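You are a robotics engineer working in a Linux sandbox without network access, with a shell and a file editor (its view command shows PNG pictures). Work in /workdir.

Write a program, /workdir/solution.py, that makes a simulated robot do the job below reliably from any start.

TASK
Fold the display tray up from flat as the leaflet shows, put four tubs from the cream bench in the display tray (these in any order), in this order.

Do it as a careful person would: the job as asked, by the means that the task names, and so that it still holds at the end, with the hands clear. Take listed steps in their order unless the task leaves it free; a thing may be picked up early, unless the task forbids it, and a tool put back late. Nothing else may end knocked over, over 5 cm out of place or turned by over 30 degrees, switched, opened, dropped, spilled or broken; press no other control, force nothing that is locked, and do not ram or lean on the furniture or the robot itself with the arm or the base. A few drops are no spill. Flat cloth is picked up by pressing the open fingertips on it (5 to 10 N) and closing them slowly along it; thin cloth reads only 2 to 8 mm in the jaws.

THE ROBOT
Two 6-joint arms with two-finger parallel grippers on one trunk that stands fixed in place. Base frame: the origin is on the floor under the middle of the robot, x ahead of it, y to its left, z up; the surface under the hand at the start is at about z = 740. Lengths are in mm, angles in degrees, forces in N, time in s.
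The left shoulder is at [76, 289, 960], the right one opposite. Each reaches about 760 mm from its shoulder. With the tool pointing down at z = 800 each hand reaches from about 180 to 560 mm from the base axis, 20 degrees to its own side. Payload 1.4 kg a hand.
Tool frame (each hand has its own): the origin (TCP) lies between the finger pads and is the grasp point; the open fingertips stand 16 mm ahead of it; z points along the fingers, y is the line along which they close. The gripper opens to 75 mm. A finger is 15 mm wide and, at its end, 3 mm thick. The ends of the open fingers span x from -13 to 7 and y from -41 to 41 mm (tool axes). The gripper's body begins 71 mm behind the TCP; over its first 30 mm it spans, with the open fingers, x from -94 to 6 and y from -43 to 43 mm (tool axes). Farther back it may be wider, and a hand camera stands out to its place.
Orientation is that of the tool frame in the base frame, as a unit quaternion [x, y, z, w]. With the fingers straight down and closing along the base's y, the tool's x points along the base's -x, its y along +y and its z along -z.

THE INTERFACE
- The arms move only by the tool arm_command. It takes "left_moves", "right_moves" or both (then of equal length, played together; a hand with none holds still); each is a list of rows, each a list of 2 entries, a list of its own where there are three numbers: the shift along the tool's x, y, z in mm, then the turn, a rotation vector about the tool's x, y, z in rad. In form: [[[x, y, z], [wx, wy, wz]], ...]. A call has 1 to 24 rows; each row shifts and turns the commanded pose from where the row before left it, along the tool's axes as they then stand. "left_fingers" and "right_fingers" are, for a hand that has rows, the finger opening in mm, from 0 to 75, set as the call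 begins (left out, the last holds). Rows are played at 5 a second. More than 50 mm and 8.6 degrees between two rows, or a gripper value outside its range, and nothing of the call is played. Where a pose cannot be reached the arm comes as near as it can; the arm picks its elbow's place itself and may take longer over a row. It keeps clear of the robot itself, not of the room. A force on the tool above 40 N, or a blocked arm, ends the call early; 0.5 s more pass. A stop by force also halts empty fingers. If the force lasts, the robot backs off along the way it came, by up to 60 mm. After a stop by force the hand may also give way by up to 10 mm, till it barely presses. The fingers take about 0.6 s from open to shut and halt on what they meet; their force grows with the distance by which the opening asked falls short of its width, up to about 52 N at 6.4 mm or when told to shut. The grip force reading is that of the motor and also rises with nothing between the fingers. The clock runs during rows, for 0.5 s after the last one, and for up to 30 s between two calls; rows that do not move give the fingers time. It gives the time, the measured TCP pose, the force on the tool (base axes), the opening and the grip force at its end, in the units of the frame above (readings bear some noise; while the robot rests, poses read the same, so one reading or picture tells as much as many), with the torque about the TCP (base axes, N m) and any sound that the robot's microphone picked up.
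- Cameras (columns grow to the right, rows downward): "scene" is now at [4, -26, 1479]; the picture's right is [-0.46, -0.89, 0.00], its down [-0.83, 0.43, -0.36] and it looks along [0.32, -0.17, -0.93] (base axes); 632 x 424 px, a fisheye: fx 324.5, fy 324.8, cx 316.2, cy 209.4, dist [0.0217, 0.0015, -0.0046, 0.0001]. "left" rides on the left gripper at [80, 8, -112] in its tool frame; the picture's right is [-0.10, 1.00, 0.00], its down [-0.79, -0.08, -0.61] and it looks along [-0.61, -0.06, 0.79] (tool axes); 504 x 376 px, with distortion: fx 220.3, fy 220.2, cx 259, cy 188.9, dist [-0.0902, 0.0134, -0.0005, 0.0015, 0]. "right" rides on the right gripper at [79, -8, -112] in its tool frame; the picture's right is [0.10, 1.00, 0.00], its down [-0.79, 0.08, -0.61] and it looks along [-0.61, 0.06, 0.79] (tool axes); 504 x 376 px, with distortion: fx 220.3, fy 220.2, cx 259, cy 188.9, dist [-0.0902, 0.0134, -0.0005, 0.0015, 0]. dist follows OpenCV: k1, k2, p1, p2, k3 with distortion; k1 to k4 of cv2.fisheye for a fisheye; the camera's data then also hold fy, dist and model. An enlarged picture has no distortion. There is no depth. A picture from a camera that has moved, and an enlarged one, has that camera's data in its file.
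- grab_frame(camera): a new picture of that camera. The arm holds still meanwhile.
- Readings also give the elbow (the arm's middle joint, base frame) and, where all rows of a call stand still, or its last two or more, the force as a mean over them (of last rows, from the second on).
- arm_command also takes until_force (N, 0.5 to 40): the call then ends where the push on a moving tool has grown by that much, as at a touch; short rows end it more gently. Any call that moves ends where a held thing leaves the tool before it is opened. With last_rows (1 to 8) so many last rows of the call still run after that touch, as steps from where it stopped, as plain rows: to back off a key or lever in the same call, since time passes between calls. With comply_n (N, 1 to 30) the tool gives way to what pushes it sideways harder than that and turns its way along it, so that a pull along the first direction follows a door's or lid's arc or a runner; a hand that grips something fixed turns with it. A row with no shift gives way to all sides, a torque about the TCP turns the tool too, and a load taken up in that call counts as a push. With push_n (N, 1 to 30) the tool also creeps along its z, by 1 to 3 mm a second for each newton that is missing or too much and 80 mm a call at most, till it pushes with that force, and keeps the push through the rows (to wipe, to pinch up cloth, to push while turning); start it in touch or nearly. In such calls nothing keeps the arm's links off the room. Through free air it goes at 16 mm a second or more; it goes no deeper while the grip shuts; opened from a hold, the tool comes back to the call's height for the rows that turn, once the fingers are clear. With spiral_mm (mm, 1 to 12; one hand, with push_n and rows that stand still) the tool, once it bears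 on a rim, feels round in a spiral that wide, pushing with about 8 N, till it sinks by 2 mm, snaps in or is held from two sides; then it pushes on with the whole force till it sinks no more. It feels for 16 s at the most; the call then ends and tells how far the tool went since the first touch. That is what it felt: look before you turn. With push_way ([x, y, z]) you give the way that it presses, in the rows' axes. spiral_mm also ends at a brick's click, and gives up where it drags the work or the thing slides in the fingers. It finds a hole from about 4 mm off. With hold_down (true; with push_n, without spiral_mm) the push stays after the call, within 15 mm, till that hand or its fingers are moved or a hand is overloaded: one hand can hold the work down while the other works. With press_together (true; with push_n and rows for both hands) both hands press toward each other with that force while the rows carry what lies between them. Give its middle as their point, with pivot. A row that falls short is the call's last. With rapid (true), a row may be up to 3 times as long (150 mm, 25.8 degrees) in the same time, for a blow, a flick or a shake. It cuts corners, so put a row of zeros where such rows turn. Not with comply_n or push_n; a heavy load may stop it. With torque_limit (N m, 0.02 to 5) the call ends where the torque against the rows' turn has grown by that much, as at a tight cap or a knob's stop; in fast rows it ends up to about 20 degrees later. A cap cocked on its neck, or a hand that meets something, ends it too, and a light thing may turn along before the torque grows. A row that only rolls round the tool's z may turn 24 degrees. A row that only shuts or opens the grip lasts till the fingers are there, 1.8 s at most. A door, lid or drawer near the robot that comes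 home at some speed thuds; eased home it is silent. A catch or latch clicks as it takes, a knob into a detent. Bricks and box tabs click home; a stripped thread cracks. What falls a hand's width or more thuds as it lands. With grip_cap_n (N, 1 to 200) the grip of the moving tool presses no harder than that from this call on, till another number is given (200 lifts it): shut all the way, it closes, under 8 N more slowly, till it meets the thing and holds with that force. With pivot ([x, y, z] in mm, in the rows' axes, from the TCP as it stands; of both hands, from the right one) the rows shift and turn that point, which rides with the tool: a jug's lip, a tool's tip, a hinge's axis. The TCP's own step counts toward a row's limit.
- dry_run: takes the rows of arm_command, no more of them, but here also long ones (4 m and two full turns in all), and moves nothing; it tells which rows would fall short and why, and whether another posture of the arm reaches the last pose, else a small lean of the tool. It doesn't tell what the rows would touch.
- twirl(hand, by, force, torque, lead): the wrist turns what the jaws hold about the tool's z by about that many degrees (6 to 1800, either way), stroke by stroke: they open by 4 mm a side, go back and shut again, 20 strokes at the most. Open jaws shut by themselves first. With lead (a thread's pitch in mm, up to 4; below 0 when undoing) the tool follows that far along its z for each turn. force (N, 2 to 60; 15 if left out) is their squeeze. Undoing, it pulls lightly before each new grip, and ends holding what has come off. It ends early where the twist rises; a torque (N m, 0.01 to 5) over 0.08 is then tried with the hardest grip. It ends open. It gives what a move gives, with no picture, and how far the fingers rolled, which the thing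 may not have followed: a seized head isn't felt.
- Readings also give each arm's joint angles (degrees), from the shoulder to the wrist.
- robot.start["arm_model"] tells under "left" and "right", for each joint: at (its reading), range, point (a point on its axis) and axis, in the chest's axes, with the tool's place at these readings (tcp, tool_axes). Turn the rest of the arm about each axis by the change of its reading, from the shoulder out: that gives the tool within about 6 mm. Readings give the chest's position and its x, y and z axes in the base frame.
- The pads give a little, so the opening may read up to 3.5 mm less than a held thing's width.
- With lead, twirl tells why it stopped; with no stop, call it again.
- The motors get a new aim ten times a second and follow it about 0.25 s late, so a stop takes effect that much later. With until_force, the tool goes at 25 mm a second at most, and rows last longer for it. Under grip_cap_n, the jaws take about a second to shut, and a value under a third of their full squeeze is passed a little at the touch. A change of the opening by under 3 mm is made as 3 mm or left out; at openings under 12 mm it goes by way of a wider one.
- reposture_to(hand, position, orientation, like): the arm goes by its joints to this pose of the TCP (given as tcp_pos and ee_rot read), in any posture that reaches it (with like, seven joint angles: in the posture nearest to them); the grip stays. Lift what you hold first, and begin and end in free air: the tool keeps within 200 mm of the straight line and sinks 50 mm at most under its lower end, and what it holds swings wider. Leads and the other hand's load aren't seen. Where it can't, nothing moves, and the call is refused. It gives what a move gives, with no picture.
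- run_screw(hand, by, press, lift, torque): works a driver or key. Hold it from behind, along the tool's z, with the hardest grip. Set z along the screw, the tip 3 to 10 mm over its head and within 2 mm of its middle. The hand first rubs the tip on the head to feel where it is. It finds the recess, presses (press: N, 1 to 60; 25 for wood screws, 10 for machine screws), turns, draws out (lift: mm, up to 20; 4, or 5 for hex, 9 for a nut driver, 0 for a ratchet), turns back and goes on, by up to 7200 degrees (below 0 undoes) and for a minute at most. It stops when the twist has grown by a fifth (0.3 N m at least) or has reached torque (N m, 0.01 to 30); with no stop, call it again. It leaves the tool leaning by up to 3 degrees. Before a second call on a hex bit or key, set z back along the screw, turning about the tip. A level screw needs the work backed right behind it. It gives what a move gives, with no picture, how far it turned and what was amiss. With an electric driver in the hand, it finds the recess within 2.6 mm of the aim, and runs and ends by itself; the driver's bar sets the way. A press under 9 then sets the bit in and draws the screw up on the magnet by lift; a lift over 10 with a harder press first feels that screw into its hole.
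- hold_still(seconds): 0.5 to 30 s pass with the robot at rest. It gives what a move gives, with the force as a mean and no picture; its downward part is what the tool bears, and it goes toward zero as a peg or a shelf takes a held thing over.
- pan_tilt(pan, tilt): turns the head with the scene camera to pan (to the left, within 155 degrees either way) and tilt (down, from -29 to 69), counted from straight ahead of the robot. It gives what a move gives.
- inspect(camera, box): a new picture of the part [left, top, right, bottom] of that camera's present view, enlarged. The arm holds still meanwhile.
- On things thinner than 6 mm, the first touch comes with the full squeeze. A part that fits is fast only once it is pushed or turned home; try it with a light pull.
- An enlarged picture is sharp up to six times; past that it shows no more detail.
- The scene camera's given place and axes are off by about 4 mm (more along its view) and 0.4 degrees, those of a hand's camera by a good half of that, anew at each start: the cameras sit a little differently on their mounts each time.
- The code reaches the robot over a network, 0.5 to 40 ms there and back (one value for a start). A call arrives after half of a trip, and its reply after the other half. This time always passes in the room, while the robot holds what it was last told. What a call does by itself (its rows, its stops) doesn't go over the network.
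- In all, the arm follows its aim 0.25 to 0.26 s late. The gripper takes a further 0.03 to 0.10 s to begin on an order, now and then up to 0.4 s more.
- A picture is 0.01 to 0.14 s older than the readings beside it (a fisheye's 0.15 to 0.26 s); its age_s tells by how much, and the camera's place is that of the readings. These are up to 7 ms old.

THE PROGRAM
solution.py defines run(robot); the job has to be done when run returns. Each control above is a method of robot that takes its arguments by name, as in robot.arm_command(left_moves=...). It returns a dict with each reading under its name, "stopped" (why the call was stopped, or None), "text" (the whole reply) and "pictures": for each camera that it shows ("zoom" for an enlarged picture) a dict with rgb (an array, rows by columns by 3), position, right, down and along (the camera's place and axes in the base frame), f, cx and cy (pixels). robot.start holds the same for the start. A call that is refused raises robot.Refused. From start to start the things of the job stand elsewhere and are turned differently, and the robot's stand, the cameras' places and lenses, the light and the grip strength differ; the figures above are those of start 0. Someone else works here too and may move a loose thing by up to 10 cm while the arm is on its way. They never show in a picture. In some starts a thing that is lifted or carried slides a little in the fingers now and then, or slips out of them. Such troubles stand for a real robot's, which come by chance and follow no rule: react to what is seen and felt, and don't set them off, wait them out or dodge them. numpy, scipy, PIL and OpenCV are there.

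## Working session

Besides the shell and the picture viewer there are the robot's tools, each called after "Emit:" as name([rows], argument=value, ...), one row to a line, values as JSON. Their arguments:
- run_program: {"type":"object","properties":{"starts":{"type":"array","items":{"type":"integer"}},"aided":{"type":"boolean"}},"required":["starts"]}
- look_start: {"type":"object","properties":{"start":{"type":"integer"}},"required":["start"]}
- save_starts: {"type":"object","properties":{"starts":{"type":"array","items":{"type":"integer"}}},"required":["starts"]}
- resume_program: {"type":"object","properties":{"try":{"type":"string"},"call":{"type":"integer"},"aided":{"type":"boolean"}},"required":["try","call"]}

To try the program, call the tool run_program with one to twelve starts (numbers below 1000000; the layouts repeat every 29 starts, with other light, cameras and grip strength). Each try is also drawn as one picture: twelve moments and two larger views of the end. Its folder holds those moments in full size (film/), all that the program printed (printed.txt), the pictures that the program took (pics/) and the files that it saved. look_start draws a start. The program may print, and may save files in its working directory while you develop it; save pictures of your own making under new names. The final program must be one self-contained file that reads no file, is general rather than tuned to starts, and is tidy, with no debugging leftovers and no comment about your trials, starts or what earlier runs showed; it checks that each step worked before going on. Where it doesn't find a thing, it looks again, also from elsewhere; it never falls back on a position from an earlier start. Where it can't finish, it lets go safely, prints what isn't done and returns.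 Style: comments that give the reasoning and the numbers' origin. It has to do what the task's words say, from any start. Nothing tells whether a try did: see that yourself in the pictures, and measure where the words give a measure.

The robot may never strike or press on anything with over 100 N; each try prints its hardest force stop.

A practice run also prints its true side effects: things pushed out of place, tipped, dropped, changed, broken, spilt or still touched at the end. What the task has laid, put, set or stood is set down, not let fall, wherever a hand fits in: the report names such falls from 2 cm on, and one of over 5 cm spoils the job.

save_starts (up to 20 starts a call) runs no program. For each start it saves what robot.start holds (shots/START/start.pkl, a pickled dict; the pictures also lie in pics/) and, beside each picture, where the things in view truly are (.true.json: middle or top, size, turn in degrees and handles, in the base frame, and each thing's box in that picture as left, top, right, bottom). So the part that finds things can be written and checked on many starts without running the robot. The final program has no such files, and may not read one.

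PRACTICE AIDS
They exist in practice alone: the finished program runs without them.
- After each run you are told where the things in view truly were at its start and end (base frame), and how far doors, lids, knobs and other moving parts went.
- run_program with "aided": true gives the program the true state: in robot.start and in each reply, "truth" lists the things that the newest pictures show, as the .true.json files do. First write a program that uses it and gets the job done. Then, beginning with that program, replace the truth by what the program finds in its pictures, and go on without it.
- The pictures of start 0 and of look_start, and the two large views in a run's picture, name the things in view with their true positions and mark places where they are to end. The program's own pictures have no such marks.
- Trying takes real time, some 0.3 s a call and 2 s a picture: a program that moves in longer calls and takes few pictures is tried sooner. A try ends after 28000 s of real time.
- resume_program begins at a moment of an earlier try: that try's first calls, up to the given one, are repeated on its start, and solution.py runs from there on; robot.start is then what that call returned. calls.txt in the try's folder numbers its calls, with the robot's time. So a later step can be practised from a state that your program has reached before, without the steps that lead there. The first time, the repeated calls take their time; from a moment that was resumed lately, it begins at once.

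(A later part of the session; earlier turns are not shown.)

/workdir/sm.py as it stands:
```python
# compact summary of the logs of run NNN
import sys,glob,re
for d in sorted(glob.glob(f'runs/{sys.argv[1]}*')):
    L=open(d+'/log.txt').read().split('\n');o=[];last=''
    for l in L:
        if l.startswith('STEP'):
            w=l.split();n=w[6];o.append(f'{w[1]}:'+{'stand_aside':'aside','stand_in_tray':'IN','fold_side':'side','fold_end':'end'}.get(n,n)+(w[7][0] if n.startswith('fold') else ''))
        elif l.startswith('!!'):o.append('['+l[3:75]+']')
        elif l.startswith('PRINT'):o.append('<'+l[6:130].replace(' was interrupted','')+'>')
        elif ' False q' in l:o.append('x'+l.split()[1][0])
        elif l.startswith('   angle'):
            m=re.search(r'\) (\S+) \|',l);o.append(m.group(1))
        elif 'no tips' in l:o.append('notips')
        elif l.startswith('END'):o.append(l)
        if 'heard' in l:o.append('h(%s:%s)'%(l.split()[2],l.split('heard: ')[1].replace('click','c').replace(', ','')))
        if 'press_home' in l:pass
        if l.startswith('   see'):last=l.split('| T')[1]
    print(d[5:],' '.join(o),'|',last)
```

```bash
cd /workdir; f(){ sed -n '/DROP/,$p' runs/109_start$1/log.txt | grep -v "^reposture\|SNAP\|see scene\|found filled 0\|approach" | sed "s/'centre': //g; s/\.0\b//g; s/'yaw': [-0-9]*, 'tilt': //g; s/array//g" | cut -c1-250; }; f 60011 | head -42; echo; echo =======; f 60014 | head -64
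```

```text
DROP right [437.5 -22.  898.1]
 352   560 transfer    r [ 12.1 -10.  143.6] L [24 19] e [-0.8 -1.1 -0.9] F [ 0  0 -1] w 0 39.2
PRINT stand_in_tray was interrupted: test drop
   found [405.5 360.1] filled 0 | T  (411,23,767 T90) (407,354,780) (479,30,783) (480,-51,783)
   stray 33 [482. -44.] [479.9  36.8] [389.6  11.9] [405.5 360.1]
STEP 356 t 564 real 881 right_tub [389.6  11.9] site [440.   0.]
   examine [389.6  11.9] -> (([413. ,  27.1, 768.4]), ([-50.,  87.,  -1.])) others [405.5 360.1] [482. -44.] [479.9  36.8] real 19.7 | T {[411, 23, 767], 90} {[407, 354, 780], 0} {[479, 30, 783], 0} {[480, -51, 783], 0}
   grasp 70.4 left -60.2 40 [408.   35.8 773.3] 75 -50.5 True to [396.4 196.6 790. ] at height 160
 367   586 right_tub   l [ 28.8 -38.7 177.9] L [34 18] e [-0.4 -0.2 -0.8] F [ 2 -4  0] w 74.9 0.1
 368   593 seize       l [ 25.8 -30.8  31.4] L [35 20] e [-3.   7.5 10.1] F [0 1 7] w 74.9 0.1
 369   594 seize       l [ 25.7 -30.7  31.3] L [35 20] e [-3.1  7.6 10. ] F [0 0 7] w 74.9 0
 370   597 seize       l [ 28.9 -35.7  25.7] L [35 19] e [0.  2.7 4.5] F [ 2 -3  2] w 47.1 9.6
 372   604 right_tub   l [209.7 -50.6 149.3] L [-32  33] e [ 2.5 -4.3 -0.2] F [-3  2 -1] w 47.1 9.5
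 373   609 put_down    l [207.9 -47.8  37.8] L [-31  33] e [2.  1.7 6. ] F [ 2 -2  5] w 47.1 9.7
 374   611 put_down    l [206.  -48.4  34.4] L [-31  33] e [0.2 1.2 2.9] F [ 2 -1  2] w 60 0.2
 375   612 put_down    l [207.8 -44.2 125.5] L [-32  34] e [0.6 1.8 0.7] F [-1 -1 -2] w 60 0.1
   found [405.4 360.2] [402.  202.7] filled 0 | T  (402,197,780) (407,354,780) (481,29,783) (480,-51,783)
   stray 0 [482. -44.] [481.9  35.4] [405.4 360.2] [402.  202.7]
STEP 380 t 619 real 954 right_tub [402.  202.7] site [440.   0.]
   examine [402.  202.7] -> None others [405.4 360.2] [402.  202.7] [482. -44.] [481.9  35.4] real 18.8 | T {[402, 197, 780], 0} {[407, 354, 780], 0} {[481, 29, 783], 0} {[480, -51, 783], 0}
   found [405.4 360.1] [402.  202.7] filled 0 | T  (402,197,780) (407,354,780) (481,29,783) (480,-51,783)
   stray 0 [481.9 -44. ] [481.8  35.4] [405.4 360.1] [402.  202.7]
STEP 394 t 635 real 985 stand_in_tray site [440.   0.]
   tubs left [402.  202.7] -> [402.5 202.7] | T  (402,197,780) (407,354,780) (481,29,783) (480,-51,783)
 398   642 seize       l [204.7 -50.3  50.9] L [0 0] e [-0.  -1.4  0.9] F [0 0 2] w 74.9 0
 399   645 seize       l [204.7 -49.6  49.3] L [0 0] e [-0.  -0.7 -0.7] F [ 1 -3  0] w 47.5 8.6
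 400   648 transfer    l [ 32.9 -32.8 143. ] L [1 0] e [-3.   3.8  0.8] F [ 3 -5 -1] w 47.5 9.2
 402   652 put_down    l [ 38.5 -38.7  50.9] L [0 0] e [ 1.  -2.3  2.2] F [0 1 6] w 47.5 8.3
 403   654 put_down    l [ 38.4 -37.5  49.9] L [0 0] e [ 0.8 -1.2  1.2] F [1 0 2] w 60.4 0.2
 404   656 put_down    l [ 36.5 -33.9 120.7] L [0 0] e [0.4 2.9 1.7] F [ 0  0 -2] w 60.4 0.1
   found [405.4 360.2] filled 0 | T  (411,30,783) (407,354,780) (481,29,783) (480,-51,783)
   stray 0 [482.  -43.9] [481.8  35.2] [412.7  35.7] [405.4 360.2]
STEP 408 t 659 real 1022 stand_in_tray site [440.   0.]
   tubs left [405.4 360.2] -> [410.  363.9] | T  (411,30,783) (407,354,780) (481,29,783) (480,-51,783)
 412   666 seize       l [367.7 -36.8  51.2] L [-2 14] e [1.1 0.7 0.7] F [0 0 1] w 74.9 0
 413   669 seize       l [368.1 -34.8  50.6] L [-2 15] e [ 1.5  2.5 -0. ] F [ 0 -1  2] w 47.1 9
 414   674 transfer    l [  9.2 -28.2 176.6] L [ 7 14] e [1.1 2.3 1. ] F [ 3 -4 -2] w 47.1 8.8
 415   676 transfer    l [  0.2 -46.2 176.4] L [36 -9] e [ 4.1  4.1 -2.1] F [ 1 -3  1] w 47.1 8.8
 416   677 transfer    l [ -1.8 -47.6 178.3] L [37 -9] e [ 2.3  2.8 -0.3] F [ 2 -2  0] w 74.9 0.1
DROP left [403.4   3.5 931. ]
 418   681 transfer    l [ -1.6 -47.6 177.8] L [37 -9] e [ 2.6  2.8 -0.8] F [-1  4  2] w 0 36.5
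PRINT stand_in_tray was interrupted: test drop

=======
DROP right [ 392.7 -184.2  860. ]
 335   536 transfer    r [171.6 -52.4 106.4] L [ 18 -24] e [ 1.3 -0.   0.2] F [-1 -6  1] w 0 45.9
PRINT stand_in_tray was interrupted: test drop
 336   538 back_off    r [178.8 -47.2 120.2] L [ 18 -23] e [-0.1  1.8 -0.9] F [0 1 0] w 0 46
   astray 1 False
   found [366.4 344.8] filled 0 | T  (477,-52,783) (472,29,783) (303,-179,764 T90) (377,340,780)
   stray 0 [465.9 -46.9] [461.   34.7] [366.4 344.8]
   found [366.4 344.8] filled 2 | T  (477,-52,783) (472,29,783) (303,-179,764 T90) (377,340,780)
   found [366.4 344.8] filled 2 | T  (477,-52,783) (472,29,783) (303,-179,764 T90) (377,340,780)
   stray 126 [366.4 344.8] [465.9 -46.9] [461.   34.7]
   stray 117 [366.4 344.8] [465.9 -46.9] [461.   34.7]
   stray 131 [366.4 344.8] [465.9 -46.9] [461.   34.7]
STEP 348 t 552 real 858 right_tub [ 303.5 -175. ] site [430.   0.]
   examine [ 303.5 -175. ] -> (([ 295.3, -175.6,  765.4]), ([-100.,    1.,    2.])) others [366.4 344.8] [465.9 -46.9] [461.   34.7] real 21.1 | T {[477, -52, 783], 0} {[472, 29, 783], 0} {[303, -179, 764], 90} {[377, 340, 780], 0}
   grasp 17.7 left -180.8 -40 [ 285.3 -175.4  770.6] 75 48.7 True to [401.4 204.8 790.1] at height 140
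 360   578 right_tub   l [-162.7 -144.4  176.7] L [ 2 40] e [ 1.4 -1.7 -2. ] F [3 0 0] w 75 0.1
 361   581 seize       l [-162.8 -144.5  117.5] L [ 2 40] e [0. 0. 0.] F [1 0 2] w 75 0.1
PRINT right_tub was interrupted: a pose is out of reach
 363   582 back_off    l [-160.3 -157.5  124. ] L [ 1 40] e [0. 0. 0.] F [-6  1  0] w 75 0
   astray 1 False
   found [366.4 345.4] filled 0 | T  (477,-52,783) (472,29,783) (303,-179,764 T90) (377,340,780)
   stray 0 [465.8 -46.9] [461.2  34.7] [366.4 345.4]
   found [366.4 345.4] filled 2 | T  (477,-52,783) (472,29,783) (303,-179,764 T90) (377,340,780)
   found [366.4 345.4] filled 2 | T  (477,-52,783) (472,29,783) (303,-179,764 T90) (377,340,780)
   stray 131 [366.4 345.4] [465.8 -46.9] [461.2  34.7]
   stray 118 [366.4 345.4] [465.8 -46.9] [461.2  34.7]
   stray 133 [366.4 345.4] [465.8 -46.9] [461.2  34.7]
STEP 382 t 605 real 930 right_tub [ 303.7 -175. ] site [430.   0.]
   examine [ 303.7 -175. ] -> (([ 295. , -175.5,  764.8]), ([-100.,    2.,   -0.])) others [366.4 345.4] [465.8 -46.9] [461.2  34.7] real 18.1 | T {[477, -52, 783], 0} {[472, 29, 783], 0} {[303, -179, 764], 90} {[377, 340, 780], 0}
   grasp 50 right -1.1 0 [ 285.  -175.3  769.8] 75 -0.1 False to [ 350.  -200.6  769.5] at height 100
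 393   626 right_tub   r [ 163.7 -153.2  174.8] L [ 0 -1] e [ 0.3  0.1 -0.2] F [ 1 -3  0] w 75 0.1
 394   632 seize       r [ 162.2 -155.8   12.4] L [0 0] e [-1.3 -2.6 -1.4] F [0 1 2] w 75 0
 395   636 seize       r [ 161.4 -155.3   11.8] L [0 0] e [-2.1 -2.1 -1.9] F [0 1 0] w 46.9 10.9
 396   638 right_tub   r [188.8 -89.8  83.9] L [0 0] e [-1.5 -0.9 -0.1] F [ 0 -4  0] w 46.9 10.8
 397   642 put_down    r [190.4 -90.6  12.2] L [ 0 -1] e [-0.8 -1.7  0.6] F [0 0 4] w 46.9 11.2
 398   643 put_down    r [189.9 -89.5  11.8] L [0 0] e [-1.2 -0.7  0.2] F [0 0 2] w 60 0
 399   645 put_down    r [188.6 -87.5 117.5] L [0 0] e [-1.7  1.4 -1.4] F [ 0  0 -1] w 60 0
   astray 1 False
   found [366.4 345.6] [ 355.  -180.9] filled 0 | T  (477,-52,783) (472,29,783) (368,-203,764 T90) (377,340,780)
   stray 0 [465.9 -46.8] [460.8  34.5] [366.4 345.6] [ 355.  -180.9]
STEP 405 t 649 real 992 right_tub [ 355.  -180.9] site [430.   0.]
   examine [ 355.  -180.9] -> (([ 359.8, -198.9,  765.3]), ([-100.,   -4.,    1.])) others [366.4 345.6] [465.9 -46.8] [460.8  34.5] real 19 | T {[477, -52, 783], 0} {[472, 29, 783], 0} {[368, -203, 764], 90} {[377, 340, 780], 0}
   grasp 17.9 left -177.8 -40 [ 349.8 -199.2  770.4] 75 49.6 True to [401.4 204.8 790. ] at height 160
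 417   674 right_tub   l [-193.9  -79.   179.4] L [ 0 40] e [-4.7 -0.3  1. ] F [ 6 -2  0] w 75 0
 418   681 seize       l [-190.4  -80.    18.6] L [ 0 40] e [-1.4 -1.4  0.5] F [ 9 -2  2] w 75 0
 419   684 seize       l [-192.7  -80.2   18.9] L [ 0 40] e [-3.5 -1.6  0.9] F [ 6 -1  1] w 46.9 10.6
 421   692 right_tub   l [204.1 -28.8 147. ] L [ 46 -13] e [ 1.9  2.6 -2.3] F [ 0 -2  0] w 46.9 10.8
 422   697 put_down    l [205.5 -34.5  39.7] L [ 46 -14] e [-0.1 -2.2  4.3] F [ 2 -1 11] w 46.9 10.2
 423   698 put_down    l [205.5 -33.6  33. ] L [ 45 -14] e [-0.3 -1.2 -2.1] F [0 0 1] w 60 0.1
 424   700 put_down    l [202.4 -30.5 125. ] L [ 46 -13] e [0.5 0.7 0.5] F [ 0  1 -3] w 60 0.1
   found [366.4 345.6] [402.5 208.2] filled 0 | T  (477,-52,783) (472,29,783) (413,202,780) (377,340,780)
   stray 0 [465.9 -46.8] [460.8  34.5] [366.4 345.6] [402.5 208.2]
STEP 428 t 705 real 1077 right_tub [402.5 208.2] site [430.   0.]
   examine [402.5 208.2] -> None others [366.4 345.6] [402.5 208.2] [465.9 -46.8] [460.8  34.5] real 22.4 | T {[477, -52, 783], 0} {[472, 29, 783], 0} {[413, 202, 780], 0} {[377, 340, 780], 0}
   found [366.4 345.6] [402.4 208.2] filled 0 | T  (477,-52,783) (472,29,783) (413,202,780) (377,340,780)
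   stray 0 [466.  -46.8] [460.9  34.5] [366.4 345.6] [402.4 208.2]
STEP 442 t 721 real 1111 stand_in_tray site [430.   0.]
   tubs left [402.4 208.2] -> [400.6 208.3] | T  (477,-52,783) (472,29,783) (413,202,780) (377,340,780)
 446   728 seize       l [217.  -30.7  49.7] L [0 0] e [ 0.  -2.5 -0.3] F [ 0 -1  2] w 75 0.1
 447   732 seize       l [216.7 -29.3  48.4] L [0 0] e [-0.2 -1.1 -1.6] F [ 0 -1  2] w 46.8 12.8
 448   734 transfer    l [104.1 -33.9 141.8] L [0 0] e [0.3 0.2 0.5] F [ 3 -4 -1] w 46.8 12
 449   736 transfer    l [124.4 -51.3 141.8] L [-29   7] e [-1.8 -0.8 -1.5] F [ 4 -4 -1] w 46.8 12
 450   737 transfer    l [127.7 -52.1 143.2] L [-30   7] e [ 1.3 -1.7 -0.5] F [-2  3  0] w 74.8 0 heard: thud
DROP left [378.9 109.1 897.4]
```

View /workdir/runs/109_start60011/mont0.png

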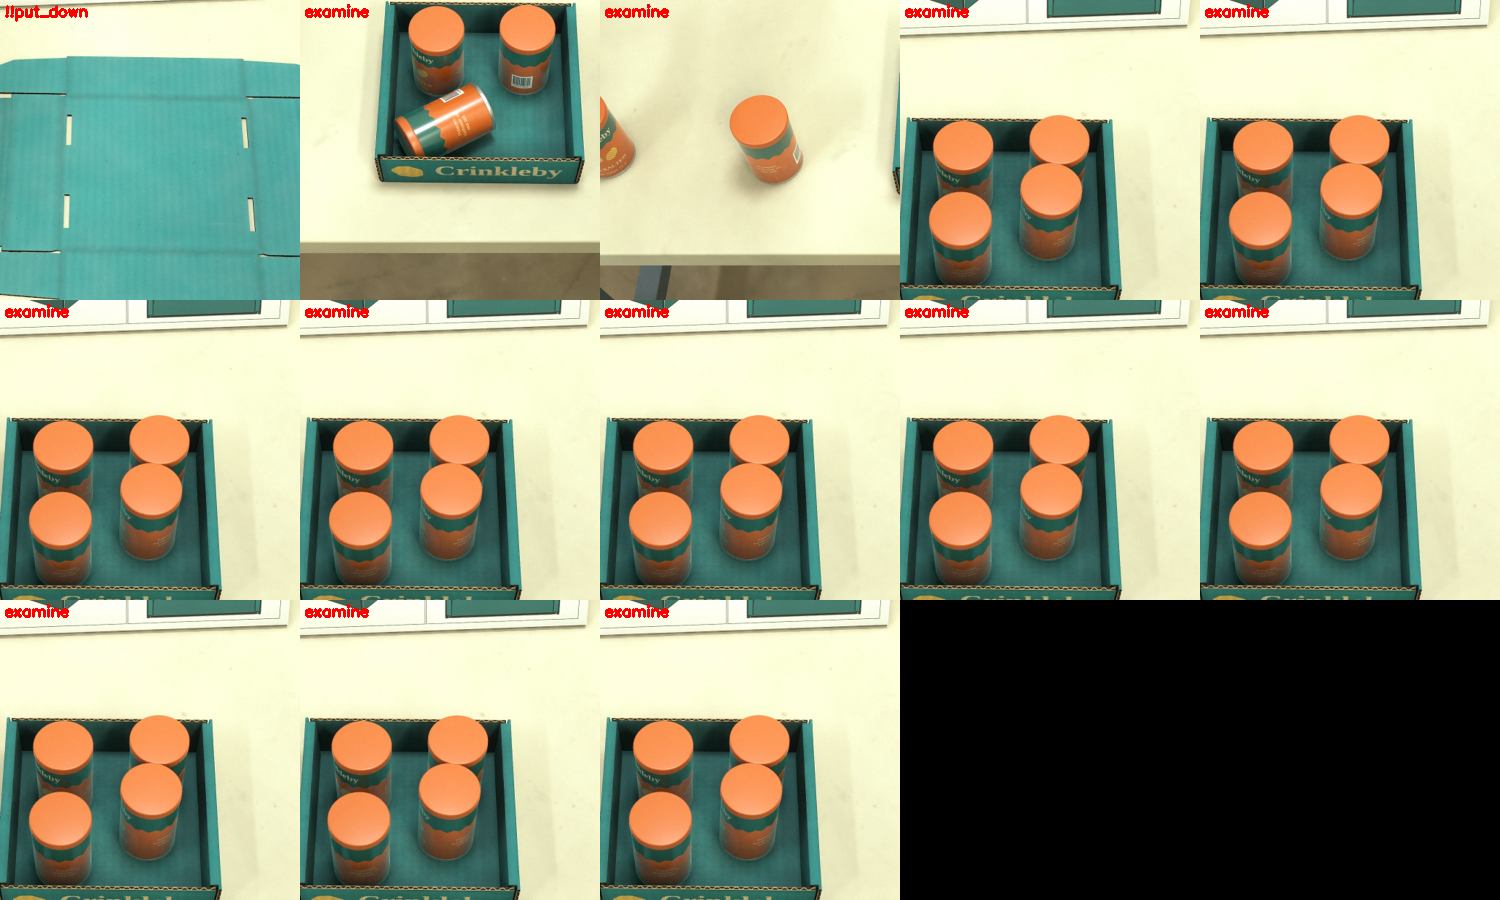

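```bash
cd /workdir && f(){ sed -n '/DROP/,$p' runs/109_start$1/log.txt | grep -v "^reposture\|SNAP\|see scene\|found filled 0\|approach" | sed "s/'centre': //g; s/\.0\b//g; s/'yaw': [-0-9]*, 'tilt': //g; s/array//g" | cut -c1-230; }; f 60011 | sed -n 43,52p; echo; echo =======; f 60014 | sed -n 65,200p | grep -v "stray\|seize\|put_down\| right_tub  " | head -44; echo; python3 sm.py 109 | sed 's/.*\(IN.*\)/\1/' | cut -c1-10 >/dev/null; for d in runs/109*; do echo ${d#runs/109_start} $(grep "^DROP\|   grasp\|PRINT right\|   examine" $d/log.txt | sed 's/^DROP.*/|D/; s/ *examine.*-> None.*/ok/; s/ *examine.*/E/; s/ *grasp \([0-9.]*\) \(.\)[a-z]* [-0-9.]* \([-0-9]*\) .* \(True\|False\).*/g\1\2\3\4/' | cut -c1-60); done
```

```text
   stray 174 [440.5 -36.7] [481.4  35. ] [412.5  35.3]
   stray 113 [441.2 -37.6] [483.   34.4] [412.5  34.5]
   stray 137 [438.1 -36.1] [409.7  35.2] [480.1  34.9]
STEP 430 t 702 real 1084 right_tub [512.9 -50.4] site [440.   0.]
   examine [512.9 -50.4] -> None others [438.1 -36.1] [409.7  35.2] [480.1  34.9] real 25.5 | T {[411, 30, 783], 0} {[438, -42, 783], 0} {[481, 29, 783], 0} {[486, -50, 783], 0}
   stray 174 [440.6 -36.5] [481.8  35.3] [412.5  35.3]
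   stray 108 [440.8 -37.8] [412.3  33.6] [482.7  33.6]
   stray 145 [438.2 -36. ] [479.8  35.4] [409.6  35.5]
STEP 452 t 737 real 1141 right_tub [512.3 -50.1] site [440.   0.]
   examine [512.3 -50.1] -> None others [438.2 -36. ] [479.8  35.4] [409.6  35.5] real 24.9 | T {[411, 30, 783], 0} {[438, -42, 783], 0} {[481, 29, 783], 0} {[486, -50, 783], 0}

=======
 452   741 transfer    l [129.  -52.2 143.6] L [-30   7] e [ 2.6 -1.8 -0.2] F [ 0  0 -1] w 0 45.9
PRINT stand_in_tray was interrupted: test drop
   found [366.5 345.7] [409.4 160.1] filled 0 | T  (477,-52,783) (472,29,783) (450,167,764 T90) (377,340,780)
STEP 456 t 744 real 1143 right_tub [409.4 160.1] site [430.   0.]
   examine [409.4 160.1] -> (([436.9, 171.8, 766.1]), ([78., 63., -1.])) others [366.5 345.7] [465.9 -46.8] [460.8  34.5] real 22.6 | T {[477, -52, 783], 0} {[472, 29, 783], 0} {[450, 167, 764], 90} {[377, 340, 780], 0}
   grasp 50.2 left 38.9 0 [444.7 178.1 770.9] 75 0.8 False to [437.4 209.6 769.5] at height 100
   found [366.4 345.6] filled 0 | T  (477,-52,783) (472,29,783) (448,201,764 T90) (377,340,780)
   found [366.4 345.6] filled 2 | T  (477,-52,783) (472,29,783) (448,201,764 T90) (377,340,780)
   found [366.4 345.6] [412.4 179.4] filled 2 | T  (477,-52,783) (472,29,783) (448,201,764 T90) (377,340,780)
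STEP 485 t 802 real 1223 right_tub [412.4 179.4] site [430.   0.]
   examine [412.4 179.4] -> (([435.2, 206.1, 766.4]), ([-29.,  96.,   3.])) others [366.4 345.6] [465.9 -46.8] [460.8  34.5] real 20.4 | T {[477, -52, 783], 0} {[472, 29, 783], 0} {[448, 201, 764], 90} {[377, 340, 780], 0}
   grasp 50.3 left 106.8 0 [432.3 215.6 771.7] 75 -1.6 False to [437.3 209.8 769.5] at height 100
   found [366.5 345.2] [408.8 180.2] filled 0 | T  (477,-52,783) (472,29,783) (446,199,764 T90) (377,340,780)
STEP 511 t 854 real 1298 right_tub [408.8 180.2] site [430.   0.]
   examine [408.8 180.2] -> (([433.7, 203.4, 765.5]), ([-25.,  97.,   3.])) others [366.5 345.2] [466.  -46.8] [460.9  34.6] real 19.4 | T {[477, -52, 783], 0} {[472, 29, 783], 0} {[446, 199, 764], 90} {[377, 340, 780], 0}
   grasp 50.3 left 104.3 0 [431.2 213.1 770.8] 75 -1.5 False to [437.3 209.8 769.5] at height 100
   found [366.6 345.1] [409.9 180.1] filled 0 | T  (477,-52,783) (472,29,783) (446,199,764 T90) (377,340,780)
STEP 532 t 900 real 1351 right_tub [409.9 180.1] site [430.   0.]
   examine [409.9 180.1] -> (([435.4, 204.1, 764.5]), ([-28.,  96.,   0.])) others [366.6 345.1] [465.7 -46.8] [461.2  34.7] real 15.1 | T {[477, -52, 783], 0} {[472, 29, 783], 0} {[446, 199, 764], 90} {[377, 340, 780], 0}
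   grasp 50 left 106.1 0 [432.6 213.7 769.5] 75 -0 False to [437.4 209.6 769.5] at height 100
   found [366.5 345.2] [408.6 178.3] filled 0 | T  (477,-52,783) (472,29,783) (445,197,764 T90) (377,340,780)
STEP 553 t 947 real 1407 right_tub [408.6 178.3] site [430.   0.]
   examine [408.6 178.3] -> (([433.2, 201.8, 764.8]), ([-27.,  96.,   1.])) others [366.5 345.2] [466.1 -46.7] [460.9  34.4] real 16.6 | T {[477, -52, 783], 0} {[472, 29, 783], 0} {[445, 197, 764], 90} {[377, 340, 780], 0}
   grasp 50.1 left 105.4 0 [430.6 211.5 769.8] 75 -0.4 False to [437.4 209.7 769.5] at height 100
   found [366.5 345.2] filled 0 | T  (477,-52,783) (472,29,783) (448,199,764 T90) (377,340,780)
   found [366.5 345.2] filled 2 | T  (477,-52,783) (472,29,783) (448,199,764 T90) (377,340,780)
   found [366.5 345.2] [413.1 178.6] filled 2 | T  (477,-52,783) (472,29,783) (448,199,764 T90) (377,340,780)
STEP 582 t 1004 real 1482 right_tub [413.1 178.6] site [430.   0.]
   examine [413.1 178.6] -> (([437.3, 202.8, 764.6]), ([-27.,  96.,   0.])) others [366.5 345.2] [465.8 -46.9] [461.2  34.4] real 17.4 | T {[477, -52, 783], 0} {[472, 29, 783], 0} {[448, 199, 764], 90} {[377, 340, 780], 0}
   grasp 50 left 105.9 0 [434.6 212.4 769.6] 75 -0.2 False to [437.4 209.7 769.5] at height 100
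   found [366.6 345.3] filled 0 | T  (477,-52,783) (472,29,783) (447,200,764 T90) (377,340,780)
   found [366.6 345.3] filled 2 | T  (477,-52,783) (472,29,783) (447,200,764 T90) (377,340,780)
   found [366.6 345.3] [412.1 178.9] filled 2 | T  (477,-52,783) (472,29,783) (447,200,764 T90) (377,340,780)
STEP 613 t 1066 real 1567 right_tub [412.1 178.9] site [430.   0.]
   examine [412.1 178.9] -> (([436.5, 204.1, 764.9]), ([-26.,  97.,   1.])) others [366.6 345.3] [466.  -46.8] [460.9  34.6] real 24.8 | T {[477, -52, 783], 0} {[472, 29, 783], 0} {[447, 200, 764], 90} {[377, 340, 780], 0}
   grasp 50.1 left 104.8 0 [433.9 213.7 770. ] 75 -0.6 False to [437.4 209.7 769.5] at height 100
   found [366.5 345.4] [411.9 182.1] filled 0 | T  (477,-52,783) (472,29,783) (449,201,764 T90) (377,340,780)
STEP 636 t 1116 real 1647 right_tub [411.9 182.1] site [430.   0.]
   examine [411.9 182.1] -> (([436.7, 206. , 764.6]), ([-28.,  96.,  -0.])) others [366.5 345.4] [465.8 -46.9] [460.7  34.4] real 18.5 | T {[477, -52, 783], 0} {[472, 29, 783], 0} {[449, 201, 764], 90} {[377, 340, 780], 0}
   grasp 50 left 106.1 0 [434.  215.6 769.6] 75 0.1 False to [437.4 209.6 769.5] at height 100
   found [366.5 345.4] [413.4 179.8] filled 0 | T  (477,-52,783) (472,29,783) (450,198,764 T90) (377,340,780)
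STEP 657 t 1161 real 1708 stand_in_tray site [430.   0.]
   tubs left [413.4 179.8] -> | T  (477,-52,783) (472,29,783) (450,198,764 T90) (377,340,780)
PRINT stand_in_tray was interrupted: the tub is not where it was

60005 |D E g50.0r0False E g20.9r-40True ok |D E g20.6r40True ok
60006 |D ok
60007 |D ok |D E g18.2l-40True ok
60008 |D E g16.3r15True ok |D E g17.8r-40True ok
60009 |D E g18.0l40True ok |D E g17.8r-40True ok
60010 |D ok |D E g130.2r25False E g17.9r40True ok
60011 |D E g70.4l40True ok |D ok ok ok ok ok ok ok ok ok ok
60012 |D ok
60013 |D ok |D E g17.8r40True ok
60014 |D E g17.7l-40True PRINT right_tub was interrupted: a pose is out of reach E g50.0r0False E g17.9l-40True ok |D E g50.2l0False E g50.3l0False E g50.3l0False E g50.0l0False E g50.1l0False E g50.0l0False E g50.1l0False E g50.0l0False
60015 |D E g17.9l-40True ok |D ok
60016 |D ok |D E g80.6l-35True PRINT right_tub was interrupted: the fingers have met someth E g84.3l0False E g20.8l-40True ok ok
```

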